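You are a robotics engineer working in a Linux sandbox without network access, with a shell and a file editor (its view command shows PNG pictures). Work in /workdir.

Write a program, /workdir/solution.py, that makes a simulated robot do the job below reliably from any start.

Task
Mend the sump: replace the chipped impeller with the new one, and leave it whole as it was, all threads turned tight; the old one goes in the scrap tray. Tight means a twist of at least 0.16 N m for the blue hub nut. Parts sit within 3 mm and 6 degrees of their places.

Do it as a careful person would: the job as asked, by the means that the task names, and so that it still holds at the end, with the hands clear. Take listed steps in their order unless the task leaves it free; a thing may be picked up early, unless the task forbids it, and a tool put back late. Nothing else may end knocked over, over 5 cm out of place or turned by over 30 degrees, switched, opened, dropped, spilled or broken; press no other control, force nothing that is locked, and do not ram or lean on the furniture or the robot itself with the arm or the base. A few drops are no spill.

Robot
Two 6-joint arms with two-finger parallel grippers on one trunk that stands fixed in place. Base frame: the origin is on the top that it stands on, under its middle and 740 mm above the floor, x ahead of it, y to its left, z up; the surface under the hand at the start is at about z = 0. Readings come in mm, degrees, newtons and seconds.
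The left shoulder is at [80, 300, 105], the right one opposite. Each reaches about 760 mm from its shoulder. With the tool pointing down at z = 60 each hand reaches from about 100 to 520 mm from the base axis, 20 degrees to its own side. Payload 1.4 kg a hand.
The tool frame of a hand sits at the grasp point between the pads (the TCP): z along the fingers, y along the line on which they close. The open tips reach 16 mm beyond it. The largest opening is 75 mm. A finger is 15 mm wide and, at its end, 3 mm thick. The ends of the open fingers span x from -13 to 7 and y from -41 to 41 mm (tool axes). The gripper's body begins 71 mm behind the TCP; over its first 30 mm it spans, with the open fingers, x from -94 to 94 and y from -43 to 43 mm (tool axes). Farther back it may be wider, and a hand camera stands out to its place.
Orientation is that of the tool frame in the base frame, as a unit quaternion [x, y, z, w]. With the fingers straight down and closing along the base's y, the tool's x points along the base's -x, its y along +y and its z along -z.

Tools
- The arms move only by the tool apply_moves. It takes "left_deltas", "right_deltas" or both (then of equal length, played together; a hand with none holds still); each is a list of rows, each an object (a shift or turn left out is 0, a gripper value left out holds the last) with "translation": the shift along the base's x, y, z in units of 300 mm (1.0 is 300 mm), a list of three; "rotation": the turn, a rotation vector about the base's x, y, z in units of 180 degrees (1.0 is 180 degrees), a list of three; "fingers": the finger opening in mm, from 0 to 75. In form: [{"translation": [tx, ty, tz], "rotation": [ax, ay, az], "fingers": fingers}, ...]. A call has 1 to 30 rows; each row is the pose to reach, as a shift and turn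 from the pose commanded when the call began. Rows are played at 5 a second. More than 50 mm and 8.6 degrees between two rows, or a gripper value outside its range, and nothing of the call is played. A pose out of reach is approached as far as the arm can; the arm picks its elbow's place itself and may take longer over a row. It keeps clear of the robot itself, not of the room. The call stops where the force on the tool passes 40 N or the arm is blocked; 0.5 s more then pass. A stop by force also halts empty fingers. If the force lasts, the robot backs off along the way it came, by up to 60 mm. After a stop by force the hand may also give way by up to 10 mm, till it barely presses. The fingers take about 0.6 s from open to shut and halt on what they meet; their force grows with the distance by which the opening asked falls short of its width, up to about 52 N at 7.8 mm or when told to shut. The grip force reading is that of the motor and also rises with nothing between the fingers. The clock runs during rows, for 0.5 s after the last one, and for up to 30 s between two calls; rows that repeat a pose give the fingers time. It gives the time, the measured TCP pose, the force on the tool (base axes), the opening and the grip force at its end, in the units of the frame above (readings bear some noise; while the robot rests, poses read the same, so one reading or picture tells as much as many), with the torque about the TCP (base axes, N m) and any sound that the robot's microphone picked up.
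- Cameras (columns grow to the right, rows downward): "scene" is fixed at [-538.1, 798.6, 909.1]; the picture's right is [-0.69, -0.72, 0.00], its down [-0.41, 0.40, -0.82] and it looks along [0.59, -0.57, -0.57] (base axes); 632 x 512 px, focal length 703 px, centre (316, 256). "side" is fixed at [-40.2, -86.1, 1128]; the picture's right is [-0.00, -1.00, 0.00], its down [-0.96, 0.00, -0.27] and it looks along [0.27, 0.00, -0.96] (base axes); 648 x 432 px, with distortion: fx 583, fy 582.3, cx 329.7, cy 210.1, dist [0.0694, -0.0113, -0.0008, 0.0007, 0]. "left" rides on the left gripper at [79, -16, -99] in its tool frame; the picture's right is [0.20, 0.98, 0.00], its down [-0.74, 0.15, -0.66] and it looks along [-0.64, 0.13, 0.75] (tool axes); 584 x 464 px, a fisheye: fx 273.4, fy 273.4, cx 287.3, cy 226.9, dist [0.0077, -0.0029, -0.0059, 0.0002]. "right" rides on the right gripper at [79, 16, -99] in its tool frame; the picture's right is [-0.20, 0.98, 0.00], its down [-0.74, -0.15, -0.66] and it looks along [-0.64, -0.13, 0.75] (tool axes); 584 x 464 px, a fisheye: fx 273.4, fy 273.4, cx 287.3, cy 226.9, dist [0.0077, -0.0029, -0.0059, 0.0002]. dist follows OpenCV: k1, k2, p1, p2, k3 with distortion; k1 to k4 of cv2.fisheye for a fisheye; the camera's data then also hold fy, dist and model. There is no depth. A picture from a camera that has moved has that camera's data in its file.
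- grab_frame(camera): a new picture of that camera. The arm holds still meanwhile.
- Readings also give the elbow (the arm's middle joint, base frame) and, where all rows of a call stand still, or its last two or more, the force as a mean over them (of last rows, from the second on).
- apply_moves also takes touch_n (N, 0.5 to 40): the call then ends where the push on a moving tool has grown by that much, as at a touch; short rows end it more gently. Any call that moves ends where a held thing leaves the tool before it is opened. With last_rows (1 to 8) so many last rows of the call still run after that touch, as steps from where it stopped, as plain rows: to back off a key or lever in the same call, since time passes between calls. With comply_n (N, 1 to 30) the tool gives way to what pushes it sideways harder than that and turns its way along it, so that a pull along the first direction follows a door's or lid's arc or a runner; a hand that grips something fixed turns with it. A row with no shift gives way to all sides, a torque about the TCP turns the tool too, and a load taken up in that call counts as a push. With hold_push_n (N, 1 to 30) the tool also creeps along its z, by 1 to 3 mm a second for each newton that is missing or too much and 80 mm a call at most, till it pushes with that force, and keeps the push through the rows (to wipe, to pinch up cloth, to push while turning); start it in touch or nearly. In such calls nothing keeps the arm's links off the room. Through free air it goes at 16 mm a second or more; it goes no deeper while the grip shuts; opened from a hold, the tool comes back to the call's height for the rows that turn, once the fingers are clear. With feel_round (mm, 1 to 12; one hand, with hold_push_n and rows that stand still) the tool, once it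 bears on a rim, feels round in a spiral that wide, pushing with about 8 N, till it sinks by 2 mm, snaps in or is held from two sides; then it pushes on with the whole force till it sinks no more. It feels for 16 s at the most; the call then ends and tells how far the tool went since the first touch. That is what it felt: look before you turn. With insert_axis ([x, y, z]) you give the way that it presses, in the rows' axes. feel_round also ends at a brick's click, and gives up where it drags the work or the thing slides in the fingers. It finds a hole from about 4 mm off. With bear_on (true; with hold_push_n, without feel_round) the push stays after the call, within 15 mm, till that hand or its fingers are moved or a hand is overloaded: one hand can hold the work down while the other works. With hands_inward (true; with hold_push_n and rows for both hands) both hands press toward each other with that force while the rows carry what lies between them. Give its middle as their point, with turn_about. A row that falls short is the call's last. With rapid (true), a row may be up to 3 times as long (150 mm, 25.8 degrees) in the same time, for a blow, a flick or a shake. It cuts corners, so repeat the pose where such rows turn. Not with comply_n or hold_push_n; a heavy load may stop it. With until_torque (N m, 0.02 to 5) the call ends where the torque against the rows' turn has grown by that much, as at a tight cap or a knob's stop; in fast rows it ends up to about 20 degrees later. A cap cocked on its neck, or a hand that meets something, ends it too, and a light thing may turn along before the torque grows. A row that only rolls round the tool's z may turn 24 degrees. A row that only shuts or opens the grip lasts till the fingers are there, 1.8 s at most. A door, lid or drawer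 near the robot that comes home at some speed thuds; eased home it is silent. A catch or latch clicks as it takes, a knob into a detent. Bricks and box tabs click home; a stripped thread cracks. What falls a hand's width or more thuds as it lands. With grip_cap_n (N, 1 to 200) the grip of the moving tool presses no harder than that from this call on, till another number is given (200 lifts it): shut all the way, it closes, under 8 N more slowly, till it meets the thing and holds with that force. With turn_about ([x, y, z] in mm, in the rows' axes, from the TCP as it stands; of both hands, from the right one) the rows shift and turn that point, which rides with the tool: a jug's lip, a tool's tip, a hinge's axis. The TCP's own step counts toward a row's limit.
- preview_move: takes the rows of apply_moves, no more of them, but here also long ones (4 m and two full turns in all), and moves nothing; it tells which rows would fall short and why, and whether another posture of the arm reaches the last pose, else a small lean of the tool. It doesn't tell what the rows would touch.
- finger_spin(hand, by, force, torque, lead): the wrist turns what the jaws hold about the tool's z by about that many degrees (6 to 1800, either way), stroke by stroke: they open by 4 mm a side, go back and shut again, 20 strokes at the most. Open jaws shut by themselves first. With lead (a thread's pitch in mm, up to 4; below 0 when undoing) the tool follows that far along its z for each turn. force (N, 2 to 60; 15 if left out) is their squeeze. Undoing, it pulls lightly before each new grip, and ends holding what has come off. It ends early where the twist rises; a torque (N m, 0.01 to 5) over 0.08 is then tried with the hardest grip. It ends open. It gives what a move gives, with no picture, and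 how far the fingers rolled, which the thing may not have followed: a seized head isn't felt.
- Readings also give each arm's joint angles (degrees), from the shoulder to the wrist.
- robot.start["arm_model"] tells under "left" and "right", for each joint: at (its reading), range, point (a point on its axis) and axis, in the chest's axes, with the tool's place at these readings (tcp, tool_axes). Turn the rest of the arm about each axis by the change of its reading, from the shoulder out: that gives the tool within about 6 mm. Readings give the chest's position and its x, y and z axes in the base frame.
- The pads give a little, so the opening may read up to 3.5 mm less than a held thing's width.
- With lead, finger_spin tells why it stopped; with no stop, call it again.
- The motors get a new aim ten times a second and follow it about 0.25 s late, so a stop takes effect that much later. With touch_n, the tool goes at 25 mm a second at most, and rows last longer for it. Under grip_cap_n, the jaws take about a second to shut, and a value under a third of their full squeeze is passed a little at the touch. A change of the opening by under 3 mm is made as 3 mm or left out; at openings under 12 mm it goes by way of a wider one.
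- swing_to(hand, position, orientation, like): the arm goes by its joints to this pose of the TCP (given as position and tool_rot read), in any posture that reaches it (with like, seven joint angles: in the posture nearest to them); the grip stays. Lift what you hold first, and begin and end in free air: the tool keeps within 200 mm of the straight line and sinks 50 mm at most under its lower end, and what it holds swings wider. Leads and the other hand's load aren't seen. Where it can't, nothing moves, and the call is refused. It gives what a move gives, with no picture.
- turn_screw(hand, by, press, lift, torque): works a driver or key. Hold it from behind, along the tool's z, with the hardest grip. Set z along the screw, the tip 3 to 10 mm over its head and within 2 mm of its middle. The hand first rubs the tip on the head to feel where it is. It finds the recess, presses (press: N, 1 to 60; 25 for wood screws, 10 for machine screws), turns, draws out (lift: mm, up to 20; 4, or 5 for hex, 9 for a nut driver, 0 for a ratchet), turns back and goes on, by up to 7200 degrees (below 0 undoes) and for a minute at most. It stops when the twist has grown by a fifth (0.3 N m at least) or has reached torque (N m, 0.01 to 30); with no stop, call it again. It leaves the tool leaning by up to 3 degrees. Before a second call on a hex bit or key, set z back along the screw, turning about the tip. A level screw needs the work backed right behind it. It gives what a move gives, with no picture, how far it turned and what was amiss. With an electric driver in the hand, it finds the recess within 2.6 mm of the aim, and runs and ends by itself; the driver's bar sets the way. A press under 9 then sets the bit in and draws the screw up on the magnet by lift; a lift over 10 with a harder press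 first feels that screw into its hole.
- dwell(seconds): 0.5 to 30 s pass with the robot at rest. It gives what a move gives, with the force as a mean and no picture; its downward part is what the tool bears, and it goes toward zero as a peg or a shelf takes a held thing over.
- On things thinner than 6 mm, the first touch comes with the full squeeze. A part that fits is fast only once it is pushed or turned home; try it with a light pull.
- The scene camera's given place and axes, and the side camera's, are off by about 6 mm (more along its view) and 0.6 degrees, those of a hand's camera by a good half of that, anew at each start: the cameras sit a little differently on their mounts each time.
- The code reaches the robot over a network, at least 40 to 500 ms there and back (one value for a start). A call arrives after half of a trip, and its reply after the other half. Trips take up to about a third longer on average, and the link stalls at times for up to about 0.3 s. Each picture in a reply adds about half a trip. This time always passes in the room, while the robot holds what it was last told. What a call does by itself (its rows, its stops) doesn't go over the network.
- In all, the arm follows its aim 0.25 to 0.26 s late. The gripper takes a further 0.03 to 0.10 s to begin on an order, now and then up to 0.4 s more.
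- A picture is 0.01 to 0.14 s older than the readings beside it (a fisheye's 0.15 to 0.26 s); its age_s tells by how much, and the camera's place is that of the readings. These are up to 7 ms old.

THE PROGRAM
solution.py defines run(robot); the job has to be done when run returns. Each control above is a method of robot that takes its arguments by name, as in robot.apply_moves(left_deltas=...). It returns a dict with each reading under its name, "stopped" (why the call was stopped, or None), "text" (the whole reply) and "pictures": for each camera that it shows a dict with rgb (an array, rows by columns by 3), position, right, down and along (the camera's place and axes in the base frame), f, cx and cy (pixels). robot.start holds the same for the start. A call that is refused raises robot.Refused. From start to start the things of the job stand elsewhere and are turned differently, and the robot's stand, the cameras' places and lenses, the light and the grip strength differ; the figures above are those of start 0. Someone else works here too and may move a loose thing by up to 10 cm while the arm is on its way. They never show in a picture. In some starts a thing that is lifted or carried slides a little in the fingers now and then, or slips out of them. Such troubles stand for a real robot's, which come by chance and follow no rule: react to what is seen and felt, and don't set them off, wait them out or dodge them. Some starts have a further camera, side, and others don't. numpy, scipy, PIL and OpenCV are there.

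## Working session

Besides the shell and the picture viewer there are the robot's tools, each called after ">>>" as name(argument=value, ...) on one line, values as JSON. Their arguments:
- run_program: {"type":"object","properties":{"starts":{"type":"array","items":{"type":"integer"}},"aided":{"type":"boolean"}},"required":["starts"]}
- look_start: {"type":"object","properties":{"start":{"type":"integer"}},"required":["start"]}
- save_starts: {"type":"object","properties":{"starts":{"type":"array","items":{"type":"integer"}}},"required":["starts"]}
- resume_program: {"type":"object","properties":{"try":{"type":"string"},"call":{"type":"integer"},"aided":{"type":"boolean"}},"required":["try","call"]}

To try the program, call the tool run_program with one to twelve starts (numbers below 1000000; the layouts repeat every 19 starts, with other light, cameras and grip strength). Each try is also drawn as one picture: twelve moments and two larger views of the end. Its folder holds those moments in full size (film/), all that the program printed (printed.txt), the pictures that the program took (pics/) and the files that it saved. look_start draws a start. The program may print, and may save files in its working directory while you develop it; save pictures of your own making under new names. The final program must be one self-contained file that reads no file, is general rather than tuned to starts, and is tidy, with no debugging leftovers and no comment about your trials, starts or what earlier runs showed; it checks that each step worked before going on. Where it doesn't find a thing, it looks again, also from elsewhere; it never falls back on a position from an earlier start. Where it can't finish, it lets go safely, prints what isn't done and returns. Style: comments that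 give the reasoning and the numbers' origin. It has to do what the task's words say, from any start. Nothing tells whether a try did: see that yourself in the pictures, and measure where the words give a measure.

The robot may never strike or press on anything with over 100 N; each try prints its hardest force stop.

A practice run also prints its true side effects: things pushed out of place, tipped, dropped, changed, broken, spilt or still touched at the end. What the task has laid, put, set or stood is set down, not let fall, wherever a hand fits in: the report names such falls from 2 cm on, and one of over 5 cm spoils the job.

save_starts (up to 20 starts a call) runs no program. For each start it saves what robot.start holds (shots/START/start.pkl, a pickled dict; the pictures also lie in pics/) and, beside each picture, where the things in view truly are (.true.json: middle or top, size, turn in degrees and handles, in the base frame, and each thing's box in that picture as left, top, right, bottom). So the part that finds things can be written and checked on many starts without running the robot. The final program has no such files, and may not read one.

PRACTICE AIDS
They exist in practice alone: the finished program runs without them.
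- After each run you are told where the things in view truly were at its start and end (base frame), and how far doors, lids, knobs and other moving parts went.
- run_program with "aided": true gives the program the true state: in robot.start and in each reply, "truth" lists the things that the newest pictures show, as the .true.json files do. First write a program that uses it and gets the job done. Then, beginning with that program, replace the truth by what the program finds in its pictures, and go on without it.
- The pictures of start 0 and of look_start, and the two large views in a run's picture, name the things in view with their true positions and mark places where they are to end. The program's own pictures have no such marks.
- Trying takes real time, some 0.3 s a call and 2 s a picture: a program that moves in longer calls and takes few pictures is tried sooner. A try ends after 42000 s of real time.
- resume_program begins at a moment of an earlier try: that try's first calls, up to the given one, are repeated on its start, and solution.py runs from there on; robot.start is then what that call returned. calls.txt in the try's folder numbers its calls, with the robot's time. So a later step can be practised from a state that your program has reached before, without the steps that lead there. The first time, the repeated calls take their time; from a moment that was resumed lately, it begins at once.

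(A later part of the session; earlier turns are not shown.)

>>> run_program(starts=[501,502,601,602,603,604,605,606,607,608,609,610])

```text
start 501: the program ran to its end; ended at 1172 s after 650 calls; force stops 0; side effects: none; picture: runs/044_start501/film.png
truly, at the start (base frame, mm): new impeller middle [224.0, 183.0, 11.0], turned -132.0 degrees; filter screen middle [233.0, 10.0, 83.0], turned -90.0 degrees; spare spray arm middle [233.0, 10.0, 104.0], turned -90.0 degrees; blue hub nut middle [233.0, 10.0, 125.0], turned -90.0 degrees; scrap tray top [234.0, -231.0, 4.0], turned 85.0 degrees; sump leaflet middle [479.0, -322.0, 133.0], turned -95.0 degrees; white key cap middle [298.0, 400.0, 14.0], turned -95.0 degrees; scrap tray middle [234.0, -231.0, 13.0], turned -95.0 degrees; purple key cap middle [298.0, 460.0, 14.0], turned -85.0 degrees; thumb nut middle [368.0, 490.0, 8.0], turned -90.0 degrees; panel fascia middle [183.0, 425.0, 21.0], turned -92.0 degrees; red key cap middle [298.0, 520.0, 14.0], turned -100.0 degrees; thumb nut middle [368.0, 560.0, 8.0], turned -90.0 degrees; green key cap middle [298.0, 580.0, 14.0], turned -80.0 degrees
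truly, at the end (base frame, mm): new impeller middle [233.0, -36.0, 58.0], turned -123.0 degrees; filter screen middle [233.0, 10.0, 83.0], turned -90.0 degrees; spare spray arm middle [233.0, 10.0, 104.0], turned -90.0 degrees; blue hub nut middle [233.0, 10.0, 125.0], turned 19.0 degrees; chipped impeller middle [236.0, -233.0, 15.0], turned -80.0 degrees; scrap tray top [234.0, -231.0, 4.0], turned 85.0 degrees; white key cap middle [298.0, 400.0, 14.0], turned -95.0 degrees; panel fascia middle [183.0, 425.0, 21.0], turned -92.0 degrees; purple key cap middle [298.0, 460.0, 14.0], turned -85.0 degrees; scrap tray middle [234.0, -231.0, 13.0], turned -95.0 degrees; sump leaflet middle [479.0, -322.0, 133.0], turned -95.0 degrees; red key cap middle [298.0, 520.0, 14.0], turned -100.0 degrees; thumb nut middle [368.0, 490.0, 8.0], turned -90.0 degrees; green key cap middle [298.0, 580.0, 14.0], turned -80.0 degrees; thumb nut middle [368.0, 560.0, 8.0], turned -90.0 degrees; grey bonnet middle [123.0, -650.0, 30.0], turned -90.0 degrees
That went wrong: the fingers missed the new impeller.
That went wrong: the spray arm slipped out of the left hand.
The sump is mended.

start 502: the program ran to its end; ended at 1033 s after 569 calls; force stops 0; side effects: none; picture: runs/044_start502/film.png
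truly, at the start (base frame, mm): new impeller middle [100.0, 114.0, 11.0], turned -22.0 degrees; filter screen middle [333.0, 10.0, 83.0], turned -90.0 degrees; spare spray arm middle [333.0, 10.0, 104.0], turned -90.0 degrees; blue hub nut middle [333.0, 10.0, 125.0], turned -90.0 degrees; scrap tray top [297.0, -162.0, 4.0], turned 87.0 degrees; white key cap middle [398.0, 400.0, 14.0], turned -95.0 degrees; purple key cap middle [398.0, 460.0, 14.0], turned -85.0 degrees; panel fascia middle [283.0, 425.0, 21.0], turned -92.0 degrees; scrap tray middle [297.0, -162.0, 13.0], turned -93.0 degrees; sump leaflet middle [603.0, -225.0, 133.0], turned -94.0 degrees; thumb nut middle [468.0, 490.0, 8.0], turned -90.0 degrees; red key cap middle [398.0, 520.0, 14.0], turned -100.0 degrees; thumb nut middle [468.0, 560.0, 8.0], turned -90.0 degrees; green key cap middle [398.0, 580.0, 14.0], turned -80.0 degrees; grey bonnet middle [223.0, -650.0, 30.0], turned -90.0 degrees
truly, at the end (base frame, mm): new impeller middle [333.0, -36.0, 58.0], turned -96.0 degrees; filter screen middle [333.0, 10.0, 83.0], turned -90.0 degrees; spare spray arm middle [334.0, 10.0, 104.0], turned -90.0 degrees; blue hub nut middle [333.0, 10.0, 125.0], turned 29.0 degrees; chipped impeller middle [300.0, -162.0, 15.0], turned -93.0 degrees; scrap tray top [297.0, -162.0, 4.0], turned 87.0 degrees; panel fascia middle [283.0, 425.0, 21.0], turned -92.0 degrees; white key cap middle [398.0, 400.0, 14.0], turned -95.0 degrees; purple key cap middle [398.0, 460.0, 14.0], turned -85.0 degrees; scrap tray middle [297.0, -162.0, 13.0], turned -93.0 degrees; red key cap middle [398.0, 520.0, 14.0], turned -100.0 degrees; thumb nut middle [468.0, 490.0, 8.0], turned -90.0 degrees; green key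 cap middle [398.0, 580.0, 14.0], turned -80.0 degrees; thumb nut middle [468.0, 560.0, 8.0], turned -90.0 degrees; grey bonnet middle [223.0, -650.0, 30.0], turned -90.0 degrees; sump leaflet middle [603.0, -225.0, 133.0], turned -94.0 degrees
The sump is mended.

start 601: the program ran to its end; ended at 1039 s after 602 calls; force stops 0; side effects: none; picture: runs/044_start601/film.png
truly, at the start (base frame, mm): new impeller middle [28.0, 124.0, 11.0], turned -43.0 degrees; filter screen middle [233.0, 60.0, 83.0], turned -90.0 degrees; spare spray arm middle [233.0, 60.0, 104.0], turned -90.0 degrees; blue hub nut middle [233.0, 60.0, 125.0], turned -90.0 degrees; scrap tray top [292.0, -211.0, 4.0], turned 71.0 degrees; sump leaflet middle [516.0, -243.0, 133.0], turned -90.0 degrees; scrap tray middle [292.0, -211.0, 13.0], turned -109.0 degrees; white key cap middle [298.0, 450.0, 14.0], turned -95.0 degrees; purple key cap middle [298.0, 510.0, 14.0], turned -85.0 degrees; thumb nut middle [368.0, 540.0, 8.0], turned -90.0 degrees; panel fascia middle [183.0, 475.0, 21.0], turned -92.0 degrees; red key cap middle [298.0, 570.0, 14.0], turned -100.0 degrees; thumb nut middle [368.0, 610.0, 8.0], turned -90.0 degrees; green key cap middle [298.0, 630.0, 14.0], turned -80.0 degrees
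truly, at the end (base frame, mm): new impeller middle [233.0, 14.0, 58.0], turned -119.0 degrees; filter screen middle [233.0, 60.0, 83.0], turned -90.0 degrees; spare spray arm middle [233.0, 59.0, 104.0], turned -90.0 degrees; blue hub nut middle [233.0, 60.0, 125.0], turned 13.0 degrees; chipped impeller middle [292.0, -211.0, 15.0], turned -80.0 degrees; scrap tray top [292.0, -211.0, 4.0], turned 71.0 degrees; white key cap middle [298.0, 450.0, 14.0], turned -95.0 degrees; panel fascia middle [183.0, 475.0, 21.0], turned -92.0 degrees; scrap tray middle [292.0, -211.0, 13.0], turned -109.0 degrees; purple key cap middle [298.0, 510.0, 14.0], turned -85.0 degrees; thumb nut middle [368.0, 540.0, 8.0], turned -90.0 degrees; red key cap middle [298.0, 570.0, 14.0], turned -100.0 degrees; sump leaflet middle [516.0, -243.0, 133.0], turned -90.0 degrees; green key cap middle [298.0, 630.0, 14.0], turned -80.0 degrees; thumb nut middle [368.0, 610.0, 8.0], turned -90.0 degrees; grey bonnet middle [123.0, -600.0, 30.0], turned -90.0 degrees
The sump is mended.

start 602: the program ran to its end; ended at 1153 s after 784 calls; force stops 0; side effects: none; picture: runs/044_start602/film.png
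truly, at the start (base frame, mm): new impeller middle [21.0, 173.0, 11.0], turned 14.0 degrees; filter screen middle [333.0, 110.0, 83.0], turned -90.0 degrees; spare spray arm middle [333.0, 110.0, 104.0], turned -90.0 degrees; blue hub nut middle [333.0, 110.0, 125.0], turned -90.0 degrees; scrap tray top [360.0, -156.0, 4.0], turned 61.0 degrees; scrap tray middle [360.0, -156.0, 13.0], turned -119.0 degrees; sump leaflet middle [563.0, -146.0, 133.0], turned -94.0 degrees; white key cap middle [398.0, 500.0, 14.0], turned -95.0 degrees; panel fascia middle [283.0, 525.0, 21.0], turned -92.0 degrees; purple key cap middle [398.0, 560.0, 14.0], turned -85.0 degrees; thumb nut middle [468.0, 590.0, 8.0], turned -90.0 degrees; grey bonnet middle [223.0, -550.0, 30.0], turned -90.0 degrees; red key cap middle [398.0, 620.0, 14.0], turned -100.0 degrees; thumb nut middle [468.0, 660.0, 8.0], turned -90.0 degrees; green key cap middle [398.0, 680.0, 14.0], turned -80.0 degrees
truly, at the end (base frame, mm): new impeller middle [333.0, 64.0, 58.0], turned 47.0 degrees; filter screen middle [334.0, 110.0, 83.0], turned -90.0 degrees; spare spray arm middle [333.0, 110.0, 104.0], turned -90.0 degrees; blue hub nut middle [333.0, 110.0, 125.0], turned 12.0 degrees; chipped impeller middle [357.0, -160.0, 15.0], turned -75.0 degrees; scrap tray top [360.0, -156.0, 4.0], turned 61.0 degrees; panel fascia middle [283.0, 525.0, 21.0], turned -92.0 degrees; white key cap middle [398.0, 500.0, 14.0], turned -95.0 degrees; grey bonnet middle [223.0, -550.0, 30.0], turned -90.0 degrees; scrap tray middle [360.0, -156.0, 13.0], turned -119.0 degrees; purple key cap middle [398.0, 560.0, 14.0], turned -85.0 degrees; steel plunger middle [133.0, -568.0, 25.0], turned -90.0 degrees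; plunger block middle [133.0, -590.0, 8.0], turned -90.0 degrees; grey bonnet middle [223.0, -635.0, 30.0], turned -90.0 degrees; steel plunger middle [133.0, -612.0, 25.0], turned -90.0 degrees; red key cap middle [398.0, 620.0, 14.0], turned -100.0 degrees
The sump is mended.

start 603: the program ran to its end; ended at 908 s after 595 calls; force stops 0; side effects: none; picture: runs/044_start603/film.png
truly, at the start (base frame, mm): new impeller middle [170.0, 231.0, 11.0], turned -55.0 degrees; filter screen middle [283.0, 60.0, 83.0], turned -90.0 degrees; spare spray arm middle [283.0, 60.0, 104.0], turned -90.0 degrees; blue hub nut middle [283.0, 60.0, 125.0], turned -90.0 degrees; scrap tray top [243.0, -229.0, 4.0], turned 111.0 degrees; sump leaflet middle [526.0, -180.0, 133.0], turned -83.0 degrees; white key cap middle [348.0, 450.0, 14.0], turned -95.0 degrees; scrap tray middle [243.0, -229.0, 13.0], turned -69.0 degrees; purple key cap middle [348.0, 510.0, 14.0], turned -85.0 degrees; panel fascia middle [233.0, 475.0, 21.0], turned -92.0 degrees; thumb nut middle [418.0, 540.0, 8.0], turned -90.0 degrees; red key cap middle [348.0, 570.0, 14.0], turned -100.0 degrees; thumb nut middle [418.0, 610.0, 8.0], turned -90.0 degrees; green key cap middle [348.0, 630.0, 14.0], turned -80.0 degrees; grey bonnet middle [173.0, -600.0, 30.0], turned -90.0 degrees
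truly, at the end (base frame, mm): new impeller middle [283.0, 14.0, 58.0], turned -25.0 degrees; filter screen middle [282.0, 60.0, 83.0], turned -90.0 degrees; spare spray arm middle [283.0, 60.0, 104.0], turned -90.0 degrees; blue hub nut middle [283.0, 60.0, 125.0], turned 19.0 degrees; chipped impeller middle [245.0, -229.0, 15.0], turned -85.0 degrees; scrap tray top [243.0, -229.0, 4.0], turned 111.0 degrees; white key cap middle [348.0, 450.0, 14.0], turned -95.0 degrees; panel fascia middle [233.0, 475.0, 21.0], turned -92.0 degrees; scrap tray middle [243.0, -229.0, 13.0], turned -69.0 degrees; purple key cap middle [348.0, 510.0, 14.0], turned -85.0 degrees; red key cap middle [348.0, 570.0, 14.0], turned -100.0 degrees; thumb nut middle [418.0, 540.0, 8.0], turned -90.0 degrees; grey bonnet middle [173.0, -600.0, 30.0], turned -90.0 degrees; sump leaflet middle [526.0, -180.0, 133.0], turned -83.0 degrees; green key cap middle [348.0, 630.0, 14.0], turned -80.0 degrees; thumb nut middle [418.0, 610.0, 8.0], turned -90.0 degrees
The sump is mended.

start 604: the program ran to its end; ended at 951 s after 581 calls; force stops 0; side effects: none; picture: runs/044_start604/film.png
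truly, at the start (base frame, mm): new impeller middle [219.0, 171.0, 11.0], turned 75.0 degrees; filter screen middle [283.0, 10.0, 83.0], turned -90.0 degrees; spare spray arm middle [283.0, 10.0, 104.0], turned -90.0 degrees; blue hub nut middle [283.0, 10.0, 125.0], turned -90.0 degrees; scrap tray top [258.0, -183.0, 4.0], turned 104.0 degrees; sump leaflet middle [541.0, -321.0, 133.0], turned -86.0 degrees; white key cap middle [348.0, 400.0, 14.0], turned -95.0 degrees; purple key cap middle [348.0, 460.0, 14.0], turned -85.0 degrees; scrap tray middle [258.0, -183.0, 13.0], turned -76.0 degrees; thumb nut middle [418.0, 490.0, 8.0], turned -90.0 degrees; panel fascia middle [233.0, 425.0, 21.0], turned -92.0 degrees; red key cap middle [348.0, 520.0, 14.0], turned -100.0 degrees; thumb nut middle [418.0, 560.0, 8.0], turned -90.0 degrees; green key cap middle [348.0, 580.0, 14.0], turned -80.0 degrees; grey bonnet middle [173.0, -650.0, 30.0], turned -90.0 degrees
truly, at the end (base frame, mm): new impeller middle [283.0, -36.0, 58.0], turned 90.0 degrees; filter screen middle [283.0, 9.0, 83.0], turned -90.0 degrees; spare spray arm middle [283.0, 11.0, 104.0], turned -90.0 degrees; blue hub nut middle [283.0, 10.0, 125.0], turned 2.0 degrees; chipped impeller middle [260.0, -183.0, 15.0], turned -76.0 degrees; scrap tray top [258.0, -183.0, 4.0], turned 104.0 degrees; panel fascia middle [233.0, 425.0, 21.0], turned -92.0 degrees; white key cap middle [348.0, 400.0, 14.0], turned -95.0 degrees; purple key cap middle [348.0, 460.0, 14.0], turned -85.0 degrees; scrap tray middle [258.0, -183.0, 13.0], turned -76.0 degrees; red key cap middle [348.0, 520.0, 14.0], turned -100.0 degrees; green key cap middle [348.0, 580.0, 14.0], turned -80.0 degrees; sump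 leaflet middle [541.0, -321.0, 133.0], turned -86.0 degrees; thumb nut middle [418.0, 560.0, 8.0], turned -90.0 degrees; grey bonnet middle [173.0, -650.0, 30.0], turned -90.0 degrees; steel plunger middle [83.0, -668.0, 25.0], turned -90.0 degrees
The sump is mended.

start 605: the program ran to its end; ended at 1050 s after 616 calls; force stops 0; side effects: none; picture: runs/044_start605/film.png
truly, at the start (base frame, mm): new impeller middle [96.0, 71.0, 11.0], turned 0.0 degrees; filter screen middle [333.0, 110.0, 83.0], turned -90.0 degrees; spare spray arm middle [333.0, 110.0, 104.0], turned -90.0 degrees; blue hub nut middle [333.0, 110.0, 125.0], turned -90.0 degrees; scrap tray top [361.0, -158.0, 4.0], turned 118.0 degrees; scrap tray middle [361.0, -158.0, 13.0], turned -62.0 degrees; white key cap middle [398.0, 500.0, 14.0], turned -95.0 degrees; panel fascia middle [283.0, 525.0, 21.0], turned -92.0 degrees; purple key cap middle [398.0, 560.0, 14.0], turned -85.0 degrees; sump leaflet middle [609.0, -98.0, 133.0], turned -87.0 degrees; thumb nut middle [468.0, 590.0, 8.0], turned -90.0 degrees; grey bonnet middle [223.0, -550.0, 30.0], turned -90.0 degrees; red key cap middle [398.0, 620.0, 14.0], turned -100.0 degrees; thumb nut middle [468.0, 660.0, 8.0], turned -90.0 degrees; steel plunger middle [133.0, -568.0, 25.0], turned -90.0 degrees; grey bonnet middle [223.0, -635.0, 30.0], turned -90.0 degrees
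truly, at the end (base frame, mm): new impeller middle [333.0, 64.0, 58.0], turned 106.0 degrees; filter screen middle [334.0, 110.0, 83.0], turned -90.0 degrees; spare spray arm middle [332.0, 110.0, 104.0], turned -90.0 degrees; blue hub nut middle [333.0, 110.0, 125.0], turned 17.0 degrees; chipped impeller middle [363.0, -158.0, 15.0], turned -76.0 degrees; scrap tray top [361.0, -158.0, 4.0], turned 118.0 degrees; panel fascia middle [283.0, 525.0, 21.0], turned -92.0 degrees; white key cap middle [398.0, 500.0, 14.0], turned -95.0 degrees; grey bonnet middle [223.0, -550.0, 30.0], turned -90.0 degrees; scrap tray middle [361.0, -158.0, 13.0], turned -62.0 degrees; purple key cap middle [398.0, 560.0, 14.0], turned -85.0 degrees; steel plunger middle [133.0, -568.0, 25.0], turned -90.0 degrees; plunger block middle [133.0, -590.0, 8.0], turned -90.0 degrees; grey bonnet middle [223.0, -635.0, 30.0], turned -90.0 degrees; steel plunger middle [133.0, -612.0, 25.0], turned -90.0 degrees; red key cap middle [398.0, 620.0, 14.0], turned -100.0 degrees
The sump is mended.

start 606: the program ran to its end; ended at 64 s after 54 calls; force stops 0; side effects: none; picture: runs/044_start606/film.png
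truly, at the start (base frame, mm): new impeller middle [97.0, 154.0, 11.0], turned 62.0 degrees; filter screen middle [233.0, 10.0, 83.0], turned -90.0 degrees; spare spray arm middle [233.0, 10.0, 104.0], turned -90.0 degrees; blue hub nut middle [233.0, 10.0, 125.0], turned -90.0 degrees; scrap tray top [285.0, -296.0, 4.0], turned 57.0 degrees; sump leaflet middle [490.0, -344.0, 133.0], turned -91.0 degrees; scrap tray middle [285.0, -296.0, 13.0], turned -123.0 degrees; white key cap middle [298.0, 400.0, 14.0], turned -95.0 degrees; purple key cap middle [298.0, 460.0, 14.0], turned -85.0 degrees; thumb nut middle [368.0, 490.0, 8.0], turned -90.0 degrees; panel fascia middle [183.0, 425.0, 21.0], turned -92.0 degrees; red key cap middle [298.0, 520.0, 14.0], turned -100.0 degrees; thumb nut middle [368.0, 560.0, 8.0], turned -90.0 degrees; green key cap middle [298.0, 580.0, 14.0], turned -80.0 degrees
truly, at the end (base frame, mm): new impeller middle [97.0, 154.0, 11.0], turned 62.0 degrees; filter screen middle [233.0, 10.0, 83.0], turned -90.0 degrees; spare spray arm middle [233.0, 10.0, 104.0], turned -90.0 degrees; blue hub nut middle [233.0, 10.0, 125.0], turned -90.0 degrees; scrap tray top [285.0, -296.0, 4.0], turned 57.0 degrees; white key cap middle [298.0, 400.0, 14.0], turned -95.0 degrees; scrap tray middle [285.0, -296.0, 13.0], turned -123.0 degrees; panel fascia middle [183.0, 425.0, 21.0], turned -92.0 degrees; purple key cap middle [298.0, 460.0, 14.0], turned -85.0 degrees; sump leaflet middle [490.0, -344.0, 133.0], turned -91.0 degrees; red key cap middle [298.0, 520.0, 14.0], turned -100.0 degrees; thumb nut middle [368.0, 490.0, 8.0], turned -90.0 degrees; green key cap middle [298.0, 580.0, 14.0], turned -80.0 degrees; thumb nut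 middle [368.0, 560.0, 8.0], turned -90.0 degrees; grey bonnet middle [123.0, -650.0, 30.0], turned -90.0 degrees; steel plunger middle [33.0, -668.0, 25.0], turned -90.0 degrees
Giving up: there is no room on the table for the parts.
Not in its place, or not fast: chipped impeller, new impeller, filter screen, spray arm, hub nut

start 607: the program ran to its end; ended at 548 s after 293 calls; force stops 0; side effects: none; picture: runs/044_start607/film.png
truly, at the start (base frame, mm): new impeller middle [287.0, 244.0, 11.0], turned -105.0 degrees; filter screen middle [283.0, 110.0, 83.0], turned -90.0 degrees; spare spray arm middle [283.0, 110.0, 104.0], turned -90.0 degrees; blue hub nut middle [283.0, 110.0, 125.0], turned -90.0 degrees; scrap tray top [300.0, -169.0, 4.0], turned 83.0 degrees; scrap tray middle [300.0, -169.0, 13.0], turned -97.0 degrees; sump leaflet middle [549.0, -135.0, 133.0], turned -88.0 degrees; white key cap middle [348.0, 500.0, 14.0], turned -95.0 degrees; purple key cap middle [348.0, 560.0, 14.0], turned -85.0 degrees; panel fascia middle [233.0, 525.0, 21.0], turned -92.0 degrees; thumb nut middle [418.0, 590.0, 8.0], turned -90.0 degrees; red key cap middle [348.0, 620.0, 14.0], turned -100.0 degrees; grey bonnet middle [173.0, -550.0, 30.0], turned -90.0 degrees; thumb nut middle [418.0, 660.0, 8.0], turned -90.0 degrees; green key cap middle [348.0, 680.0, 14.0], turned -80.0 degrees
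truly, at the end (base frame, mm): new impeller middle [287.0, 244.0, 11.0], turned -105.0 degrees; debris cup middle [283.0, 156.0, 57.0], turned -90.0 degrees; filter screen middle [133.0, -99.0, 11.0], turned -120.0 degrees; spare spray arm middle [341.0, 321.0, 10.0], turned 0.0 degrees; blue hub nut middle [343.0, 395.0, 10.0], turned 18.0 degrees; chipped impeller middle [309.0, 83.0, 58.0], turned 135.0 degrees; scrap tray top [300.0, -169.0, 4.0], turned 83.0 degrees; panel fascia middle [233.0, 525.0, 21.0], turned -92.0 degrees; white key cap middle [348.0, 500.0, 14.0], turned -95.0 degrees; scrap tray middle [300.0, -169.0, 13.0], turned -97.0 degrees; grey bonnet middle [173.0, -550.0, 30.0], turned -90.0 degrees; purple key cap middle [348.0, 560.0, 14.0], turned -85.0 degrees; red key cap middle [348.0, 620.0, 14.0], turned -100.0 degrees; steel plunger middle [83.0, -568.0, 25.0], turned -90.0 degrees; grey bonnet middle [173.0, -635.0, 30.0], turned -90.0 degrees; plunger block middle [83.0, -590.0, 8.0], turned -90.0 degrees
That went wrong: the chipped impeller slipped out of the right hand.
Giving up: neither hand can get at the chipped impeller.
Not in its place, or not fast: chipped impeller, new impeller, filter screen, spray arm, hub nut

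start 608: the program ran to its end; ended at 998 s after 596 calls; force stops 0; side effects: none; picture: runs/044_start608/film.png
truly, at the start (base frame, mm): new impeller middle [83.0, 150.0, 11.0], turned 133.0 degrees; filter screen middle [283.0, 60.0, 83.0], turned -90.0 degrees; spare spray arm middle [283.0, 60.0, 104.0], turned -90.0 degrees; blue hub nut middle [283.0, 60.0, 125.0], turned -90.0 degrees; scrap tray top [314.0, -146.0, 4.0], turned 109.0 degrees; sump leaflet middle [506.0, -240.0, 133.0], turned -89.0 degrees; white key cap middle [348.0, 450.0, 14.0], turned -95.0 degrees; scrap tray middle [314.0, -146.0, 13.0], turned -71.0 degrees; purple key cap middle [348.0, 510.0, 14.0], turned -85.0 degrees; panel fascia middle [233.0, 475.0, 21.0], turned -92.0 degrees; thumb nut middle [418.0, 540.0, 8.0], turned -90.0 degrees; red key cap middle [348.0, 570.0, 14.0], turned -100.0 degrees; thumb nut middle [418.0, 610.0, 8.0], turned -90.0 degrees; green key cap middle [348.0, 630.0, 14.0], turned -80.0 degrees; grey bonnet middle [173.0, -600.0, 30.0], turned -90.0 degrees
truly, at the end (base frame, mm): new impeller middle [283.0, 14.0, 58.0], turned -137.0 degrees; filter screen middle [283.0, 60.0, 83.0], turned -90.0 degrees; spare spray arm middle [283.0, 59.0, 104.0], turned -90.0 degrees; blue hub nut middle [283.0, 60.0, 125.0], turned 26.0 degrees; chipped impeller middle [314.0, -147.0, 15.0], turned -71.0 degrees; scrap tray top [314.0, -146.0, 4.0], turned 109.0 degrees; white key cap middle [348.0, 450.0, 14.0], turned -95.0 degrees; panel fascia middle [233.0, 475.0, 21.0], turned -92.0 degrees; purple key cap middle [348.0, 510.0, 14.0], turned -85.0 degrees; sump leaflet middle [506.0, -240.0, 133.0], turned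 -89.0 degrees; scrap tray middle [314.0, -146.0, 13.0], turned -71.0 degrees; red key cap middle [348.0, 570.0, 14.0], turned -100.0 degrees; thumb nut middle [418.0, 540.0, 8.0], turned -90.0 degrees; grey bonnet middle [173.0, -600.0, 30.0], turned -90.0 degrees; green key cap middle [348.0, 630.0, 14.0], turned -80.0 degrees; thumb nut middle [418.0, 610.0, 8.0], turned -90.0 degrees
The sump is mended.

start 609: the program ran to its end; ended at 1222 s after 666 calls; force stops 0; side effects: none; picture: runs/044_start609/film.png
truly, at the start (base frame, mm): new impeller middle [311.0, 137.0, 11.0], turned -41.0 degrees; filter screen middle [233.0, -40.0, 83.0], turned -90.0 degrees; spare spray arm middle [233.0, -40.0, 104.0], turned -90.0 degrees; blue hub nut middle [233.0, -40.0, 125.0], turned -90.0 degrees; scrap tray top [238.0, -238.0, 4.0], turned 103.0 degrees; scrap tray middle [238.0, -238.0, 13.0], turned -77.0 degrees; white key cap middle [298.0, 350.0, 14.0], turned -95.0 degrees; sump leaflet middle [478.0, -366.0, 133.0], turned -86.0 degrees; purple key cap middle [298.0, 410.0, 14.0], turned -85.0 degrees; thumb nut middle [368.0, 440.0, 8.0], turned -90.0 degrees; red key cap middle [298.0, 470.0, 14.0], turned -100.0 degrees; thumb nut middle [368.0, 510.0, 8.0], turned -90.0 degrees; panel fascia middle [183.0, 375.0, 21.0], turned -92.0 degrees; green key cap middle [298.0, 530.0, 14.0], turned -80.0 degrees; panel leaflet middle [522.0, 700.0, 133.0], turned -90.0 degrees
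truly, at the end (base frame, mm): new impeller middle [233.0, -86.0, 58.0], turned 4.0 degrees; debris cup middle [233.0, 6.0, 57.0], turned -90.0 degrees; filter screen middle [233.0, -39.0, 83.0], turned -90.0 degrees; spare spray arm middle [233.0, -41.0, 104.0], turned -90.0 degrees; blue hub nut middle [233.0, -40.0, 125.0], turned 28.0 degrees; chipped impeller middle [240.0, -239.0, 15.0], turned -92.0 degrees; scrap tray top [238.0, -238.0, 4.0], turned 103.0 degrees; white key cap middle [298.0, 350.0, 14.0], turned -95.0 degrees; purple key cap middle [298.0, 410.0, 14.0], turned -85.0 degrees; panel fascia middle [183.0, 375.0, 21.0], turned -92.0 degrees; red key cap middle [298.0, 470.0, 14.0], turned -100.0 degrees; scrap tray middle [238.0, -238.0, 13.0], turned -77.0 degrees; thumb nut middle [368.0, 440.0, 8.0], turned -90.0 degrees; sump leaflet middle [478.0, -366.0, 133.0], turned -86.0 degrees; green key cap middle [298.0, 530.0, 14.0], turned -80.0 degrees; thumb nut middle [368.0, 510.0, 8.0], turned -90.0 degrees
That went wrong: the fingers missed the filter screen.
The sump is mended.

start 610: the program ran to its end; ended at 1048 s after 625 calls; force stops 0; side effects: none; picture: runs/044_start610/film.png
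truly, at the start (base frame, mm): new impeller middle [248.0, 273.0, 11.0], turned 157.0 degrees; filter screen middle [283.0, 60.0, 83.0], turned -90.0 degrees; spare spray arm middle [283.0, 60.0, 104.0], turned -90.0 degrees; blue hub nut middle [283.0, 60.0, 125.0], turned -90.0 degrees; scrap tray top [245.0, -247.0, 4.0], turned 63.0 degrees; sump leaflet middle [552.0, -264.0, 133.0], turned -86.0 degrees; white key cap middle [348.0, 450.0, 14.0], turned -95.0 degrees; scrap tray middle [245.0, -247.0, 13.0], turned -117.0 degrees; purple key cap middle [348.0, 510.0, 14.0], turned -85.0 degrees; panel fascia middle [233.0, 475.0, 21.0], turned -92.0 degrees; thumb nut middle [418.0, 540.0, 8.0], turned -90.0 degrees; red key cap middle [348.0, 570.0, 14.0], turned -100.0 degrees; thumb nut middle [418.0, 610.0, 8.0], turned -90.0 degrees; green key cap middle [348.0, 630.0, 14.0], turned -80.0 degrees; grey bonnet middle [173.0, -600.0, 30.0], turned -90.0 degrees
truly, at the end (base frame, mm): new impeller middle [283.0, 14.0, 58.0], turned -171.0 degrees; filter screen middle [283.0, 60.0, 83.0], turned -91.0 degrees; spare spray arm middle [284.0, 60.0, 104.0], turned -90.0 degrees; blue hub nut middle [283.0, 60.0, 125.0], turned 27.0 degrees; chipped impeller middle [248.0, -248.0, 15.0], turned -87.0 degrees; scrap tray top [245.0, -247.0, 4.0], turned 63.0 degrees; white key cap middle [348.0, 450.0, 14.0], turned -95.0 degrees; panel fascia middle [233.0, 475.0, 21.0], turned -92.0 degrees; scrap tray middle [245.0, -247.0, 13.0], turned -117.0 degrees; purple key cap middle [348.0, 510.0, 14.0], turned -85.0 degrees; red key cap middle [348.0, 570.0, 14.0], turned -100.0 degrees; thumb nut middle [418.0, 540.0, 8.0], turned -90.0 degrees; sump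 leaflet middle [552.0, -264.0, 133.0], turned -86.0 degrees; grey bonnet middle [173.0, -600.0, 30.0], turned -90.0 degrees; thumb nut middle [418.0, 610.0, 8.0], turned -90.0 degrees; steel plunger middle [83.0, -618.0, 25.0], turned -90.0 degrees
The sump is mended.
```

```bash
cd /workdir
cat src/p6_plan.py
```

```text
# ---------------------------------------------------------------------------------------------
# Planning: which hand takes a part how, and where the parts wait
# ---------------------------------------------------------------------------------------------

STROKE = 120  # the nut's turn between two grips: half of what the wrist can roll
TILTS = range(-9, 28, 3)  # beyond these the fingertips would scrape what lies under a hub
MARGIN = 5  # by so much a hand strays from its course
TRIES = 100  # a search ends when the robot has refused so many ways
Carry = namedtuple('Carry', 'hand grip goal')  # grip: the part's pose in the tool's frame
Pinch = namedtuple('Pinch', 'hand grip width')


def about(pose, margin):
    """The poses that a hand may take as it goes down to a pose."""
    asides = margin * heading(np.arange(0, 360, 90))
    return [frame(aside) @ raised(pose, -margin) for aside in [np.zeros(3), *asides]]


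def way_out(tool):
    """The poses by which a hand leaves what it has set down: aslant, a finger may be under it."""
    backed = [tool @ frame((0, 0, -35))] if slant_of(tool) < 150 else []
    return backed + [raised([tool, *backed][-1], 65)]


class Planner:
    def __init__(self, bench, hands):
        self.bench, self.hands = bench, hands
        self.berths = {}  # where the parts of the stack are to wait

    def lift_from(self, part, pose):
        """How far a part has to rise straight before it may move sideways."""
        foot = min(pose[2, 3], placed(pose, part.solids[0])[:, 2].min())  # of its hub
        if not on_sump(pose):
            return max(30 - foot, 0)
        return max((STUD_TOP if part in self.bench.stack else RIM_TOP) + 6 - foot, 0)

    def turns(self, hand, part, pose, grip):
        """The turns about a part's axis at which the hand can hold it so, each with its cost."""
        bench = self.bench
        # Whatever sits over a part is off while that part is handled.
        gone = bench.parts[:min(bench.parts.index(part), 3)]
        gone = [other for other in gone if other.state == 'seated'] + [part]
        gone += [bench.tray] if part is bench.old else []
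        screwed = part is bench.nut and on_sump(pose) and pose[2, 3] > POST_TOP - 3
        points, lift = hand_points(part.hub + GAP), self.lift_from(part, pose)
        found = {}
        for turn in range(0, 360, 15 if part.round else 180):
            tool = turned(pose, turn) @ inverse(grip)
            roll = wrapped(yaw_of(tool) - hand.polar(tool[:3, 3])[0] - screwed * STROKE / 2)
            room = bench.room(placed(tool, points), gone).min() if abs(roll) < 110 else 0
            stroke = [turned(pose, turn - back) @ inverse(grip)
                      for back in (np.linspace(0, STROKE, 5) if screwed else [0])]
            if room > 2 and all(hand.joints_for(raised(tool, height)) is not None
                                for height in (lift, 0) for tool in stroke):
                found[turn] = abs(roll) / 30 + max(10 - room, 0)
                # The camera sits along the tool's x; from beyond the post it cannot see the shaft.
                found[turn] += 8 * max(tool[1, 0], 0) * (part is bench.new and on_sump(pose))
        return found

    def offers(self, hand, goals):
        """The goals within a hand's range, dearer the farther they are from its best reach."""
        return [(cost + abs(out - 300) / 40, goal) for cost, goal in goals
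                if 120 < (out := hand.polar(goal[:3, 3])[1]) < 540]

    def hover(self, part, grip):
        """The tool's pose from which a part is seen and then taken."""
        tool = part.pose @ inverse(grip)
        return raised(tool, 165 - tool[2, 3] if part.aboard else 65)

    def ways(self, part, goals, takes):
        """Ways to take a part to the goals as far as reach and room go, roughly the best first."""
        offers = [(cost + 0.6 * abs(tilt), goal, tilt, hand) for hand in self.hands
                  for cost, goal in self.offers(hand, goals) for tilt in TILTS]
        offers = (offer for offer in sorted(offers, key=lambda offer: offer[0])
                  if takes(offer[3], offer[2]))
        found, count = [], itertools.count()
        for cost, goal, tilt, hand in itertools.islice(offers, 1000 if part.round else 10000):
            while found and found[0][0] < cost + 3:
                yield heapq.heappop(found)[2:]
            # The screen and the spray arm are to end turned as they were.
            strict = goal is part.seat and part.wide
            for last, put in self.turns(hand, part, goal, part.grip(tilt)).items():
                for first, take in takes(hand, tilt).items():
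                    total = cost + take + put + strict * abs(wrapped(last - first)) / 3
                    heapq.heappush(found, (total, next(count), hand, tilt, first, goal, last))
        yield from (way[2:] for way in sorted(found))

    def carry(self, part, goals, margin=MARGIN):
        """The best way to take a part to one of the goals, given as (cost, pose); or None."""
        @functools.cache
        def takes(hand, tilt):
            return self.turns(hand, part, part.pose, part.grip(tilt))

        approaches, refused = {}, set()
        for hand, tilt, first, goal, last in self.ways(part, goals, takes):
            way = Carry(hand, turned(part.grip(tilt), -first), turned(goal, last - first))
            take, put = (hand, tilt, first), (hand, tilt, id(goal), last)
            if take not in approaches:
                approaches[take] = hand.route(hand.pose, self.hover(part, way.grip))
                if not hand.allows(approaches[take], *about(part.pose @ inverse(way.grip), margin)):
                    del takes(hand, tilt)[first]
            if first in takes(hand, tilt) and put not in refused:
                if self.leads(part, part.pose, way, approaches[take], margin):
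                    return way
                refused.add(put)
            if len(refused) == TRIES:
                break
        return None

    def leads(self, part, start, way, approach=(), margin=MARGIN):
        """Whether the hand, after its approach, gets from a part's pose start to the way's goal."""
        tops = [raised(pose, self.lift_from(part, pose)) @ inverse(way.grip)
                for pose in (start, way.goal)]
        route = way.hand.route(*tops, part, way.grip)
        return way.hand.allows(route and [*approach, *route],
                               *about(way.goal @ inverse(way.grip), margin))

    def grips(self, part):
        """All the ways for the pads to meet a part: their width apart and the part's pose."""
        sides = [spin(z=turn) for turn in range(0, 360, 15 if part.round else 180)]
        faces = [spin(x=-90), spin(x=90)]
        # A hold: the width, the place between the pads, the closing lines, how far they stop short.
        holds = [(part.hub, (0, 0, part.grip_height), sides, (0, 4))]
        if part in (self.bench.old, self.bench.new):  # by the disc's rim
            holds.append((46.5, (0, 0, 4), sides, (0, 4)))
        if part is self.bench.arm:  # by its hub's faces, short of the hole, or by a blade
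            holds.append((19.3, (0, 0, 10), faces, (14,)))
            for along in -58, 58:
                holds += [(36, (along, 0, 7), sides, (0, 4)), (13.5, (along, 0, 7), faces, (6,))]
        for width, place, lines, shorts in holds:
            for axes, short, tilt in itertools.product(lines, shorts, range(0, 360, 6)):
                hold = frame(place, axes @ spin(y=tilt))
                yield width, frame(PADS + (0, 0, short)) @ inverse(hold)

    def lies(self, part, grip, width):
        """The poses, from upright on, in which a hand can bring a part down to a level top."""
        # A round part turns over about the closing line, the spray arm about its length.
        axis = grip[1, :3] if part.round else np.array([1, 0, 0])
        points = placed(inverse(grip), hand_points(width))
        # Let go beyond 110 degrees, a part falls on its head. An impeller does so from 75 on,
        # unless it is laid on its rim and its hub.
        impeller = part in (self.bench.old, self.bench.new)
        for slant in [*range(0, 66, 5), 135] if impeller else range(0, 111, 5):
            for signed in {slant, -slant} if slant < 195 - slant_of(grip) else []:
                lie = frame(axes=spin(*axis * signed))
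                foot, gap = (placed(lie, cloud)[:, 2].min() for cloud in (part.corners, points))
                if gap > foot - 6:  # it may fall by 1 cm
                    yield raised(lie, max(-foot, 4 - gap))

    def pinch(self, part):
        """The grip on a fallen part from which it is best set upright; None if there is none."""
        offers, lift = [], self.lift_from(part, part.pose)
        for width, grip in self.grips(part):
            tool = part.pose @ inverse(grip)
            if (lean := 180 - slant_of(tool)) > 60:
                continue
            points = hand_points(width + GAP)
            way_in = placed(tool, np.vstack([points - (0, 0, back) for back in (0, 30, 60)]))
            if way_in[:, 2].min() < 2.5 or part.touches(placed(inverse(grip), points)):
                continue
            room = min(self.bench.room(way_in, [part]).min(), way_in[:, 2].min())
            lie = next(self.lies(part, grip, width), None)
            for hand in self.hands if room > 2.5 and lie is not None else []:
                bearing, out = hand.polar(tool[:3, 3])
                cost = (slant_of(lie) / 5 + (180 - slant_of(grip)) / 8 + lean / 10
                        + max(8 - room, 0) + abs(inverse(grip)[0, 3]) / 10 * part.wide
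                        + abs(wrapped(yaw_of(tool) - bearing)) / 40 + abs(out - 300) / 60)
                offers.append((cost, tool, Pinch(hand, grip, width)))
        offers = ((tool, way) for _, tool, way in sorted(offers, key=lambda offer: offer[0])
                  if all(way.hand.joints_for(raised(tool, up)) is not None for up in (lift, 0)))
        for tool, way in itertools.islice(offers, TRIES):
            hand = way.hand
            if hand.allows(hand.route(hand.pose, tool @ frame((0, 0, -60))), *about(tool, 3),
                           raised(tool, lift)):
                return way
        return None

    def drop_off(self, hand):
        """A pose on the table for the part in a hand, as upright as the hand can lean."""
        part = hand.held
        offers = sorted(self.offers(hand, self.places_for(part)), key=lambda offer: offer[0])
        # The best places lie side by side, so a sample of the others is tried, too.
        places = [place for _, place in offers[:100] + offers[100::1 + len(offers) // 300]]
        for lie in self.lies(part, hand.in_hand, hand.width):
            grip = hand.in_hand @ inverse(lie)
            ways = (Carry(hand, hand.in_hand, turned(place, turn) @ lie) for place in places
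                    for turns in [self.turns(hand, part, place, grip)]
                    for turn in sorted(turns, key=turns.get)[:2])
            for way in itertools.islice(ways, TRIES // 2):
                if (self.leads(part, hand.held_pose, way)
                        and hand.allows([], *way_out(hand.carrying(way.goal)))):
                    return way.goal
        raise GiveUp(f'there is no room on the table for the {part.name}')

    def places_for(self, part):
        """Poses on the bare table with their costs: roomy ones near the sump are best."""
        bench = self.bench
        table = MAP[::5, ::5].reshape(-1, 3)
        table = table[self.hands[0].from_robot(table) > 100]  # so far the hand sticks out
        room = np.min([bench.room(MAP, [other for other in bench.parts if other.aboard])]
                      + [other.distance(MAP, pose) for other, pose in self.berths.items()
                         if other is not part and other.aboard]
                      + [other.distance(MAP, other.pose) - 40 for other in bench.parts
                         if other.state == 'lost'], 0)
        out = np.linalg.norm(table, axis=1)
        # The nut waits till the spray arm is back on, and a push of 10 cm is not to take it under.
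        unhandy = out / 60 + (part is bench.nut) * np.maximum(bench.arm.reach + 120 - out, 0) / 15
        places = []
        for yaw in [0] if part.round else range(0, 180, 15):
            spines = table[:, None] + part.spine @ spin(z=yaw).T
            spare = room[cells(spines)].min(1) - part.radius
            costs = np.maximum(30 - spare, 0) / 2 + unhandy
            places += [(cost, upright(place, yaw))
                       for cost, place in zip(costs[spare > 6], table[spare > 6])]
        return places

    def find_berths(self):
        """Gives each part that is still on the post a place to wait, the big ones first."""
        bench = self.bench
        for order in (bench.arm, bench.screen, bench.nut), (bench.screen, bench.arm, bench.nut):
            self.berths = {}
            for part in order:
                if part.state == 'seated':
                    way = self.carry(part, self.places_for(part))
                    if way is None:
                        break
                    self.berths[part] = way.goal
            else:
                return
        raise GiveUp('there is no room on the table for the parts')
```

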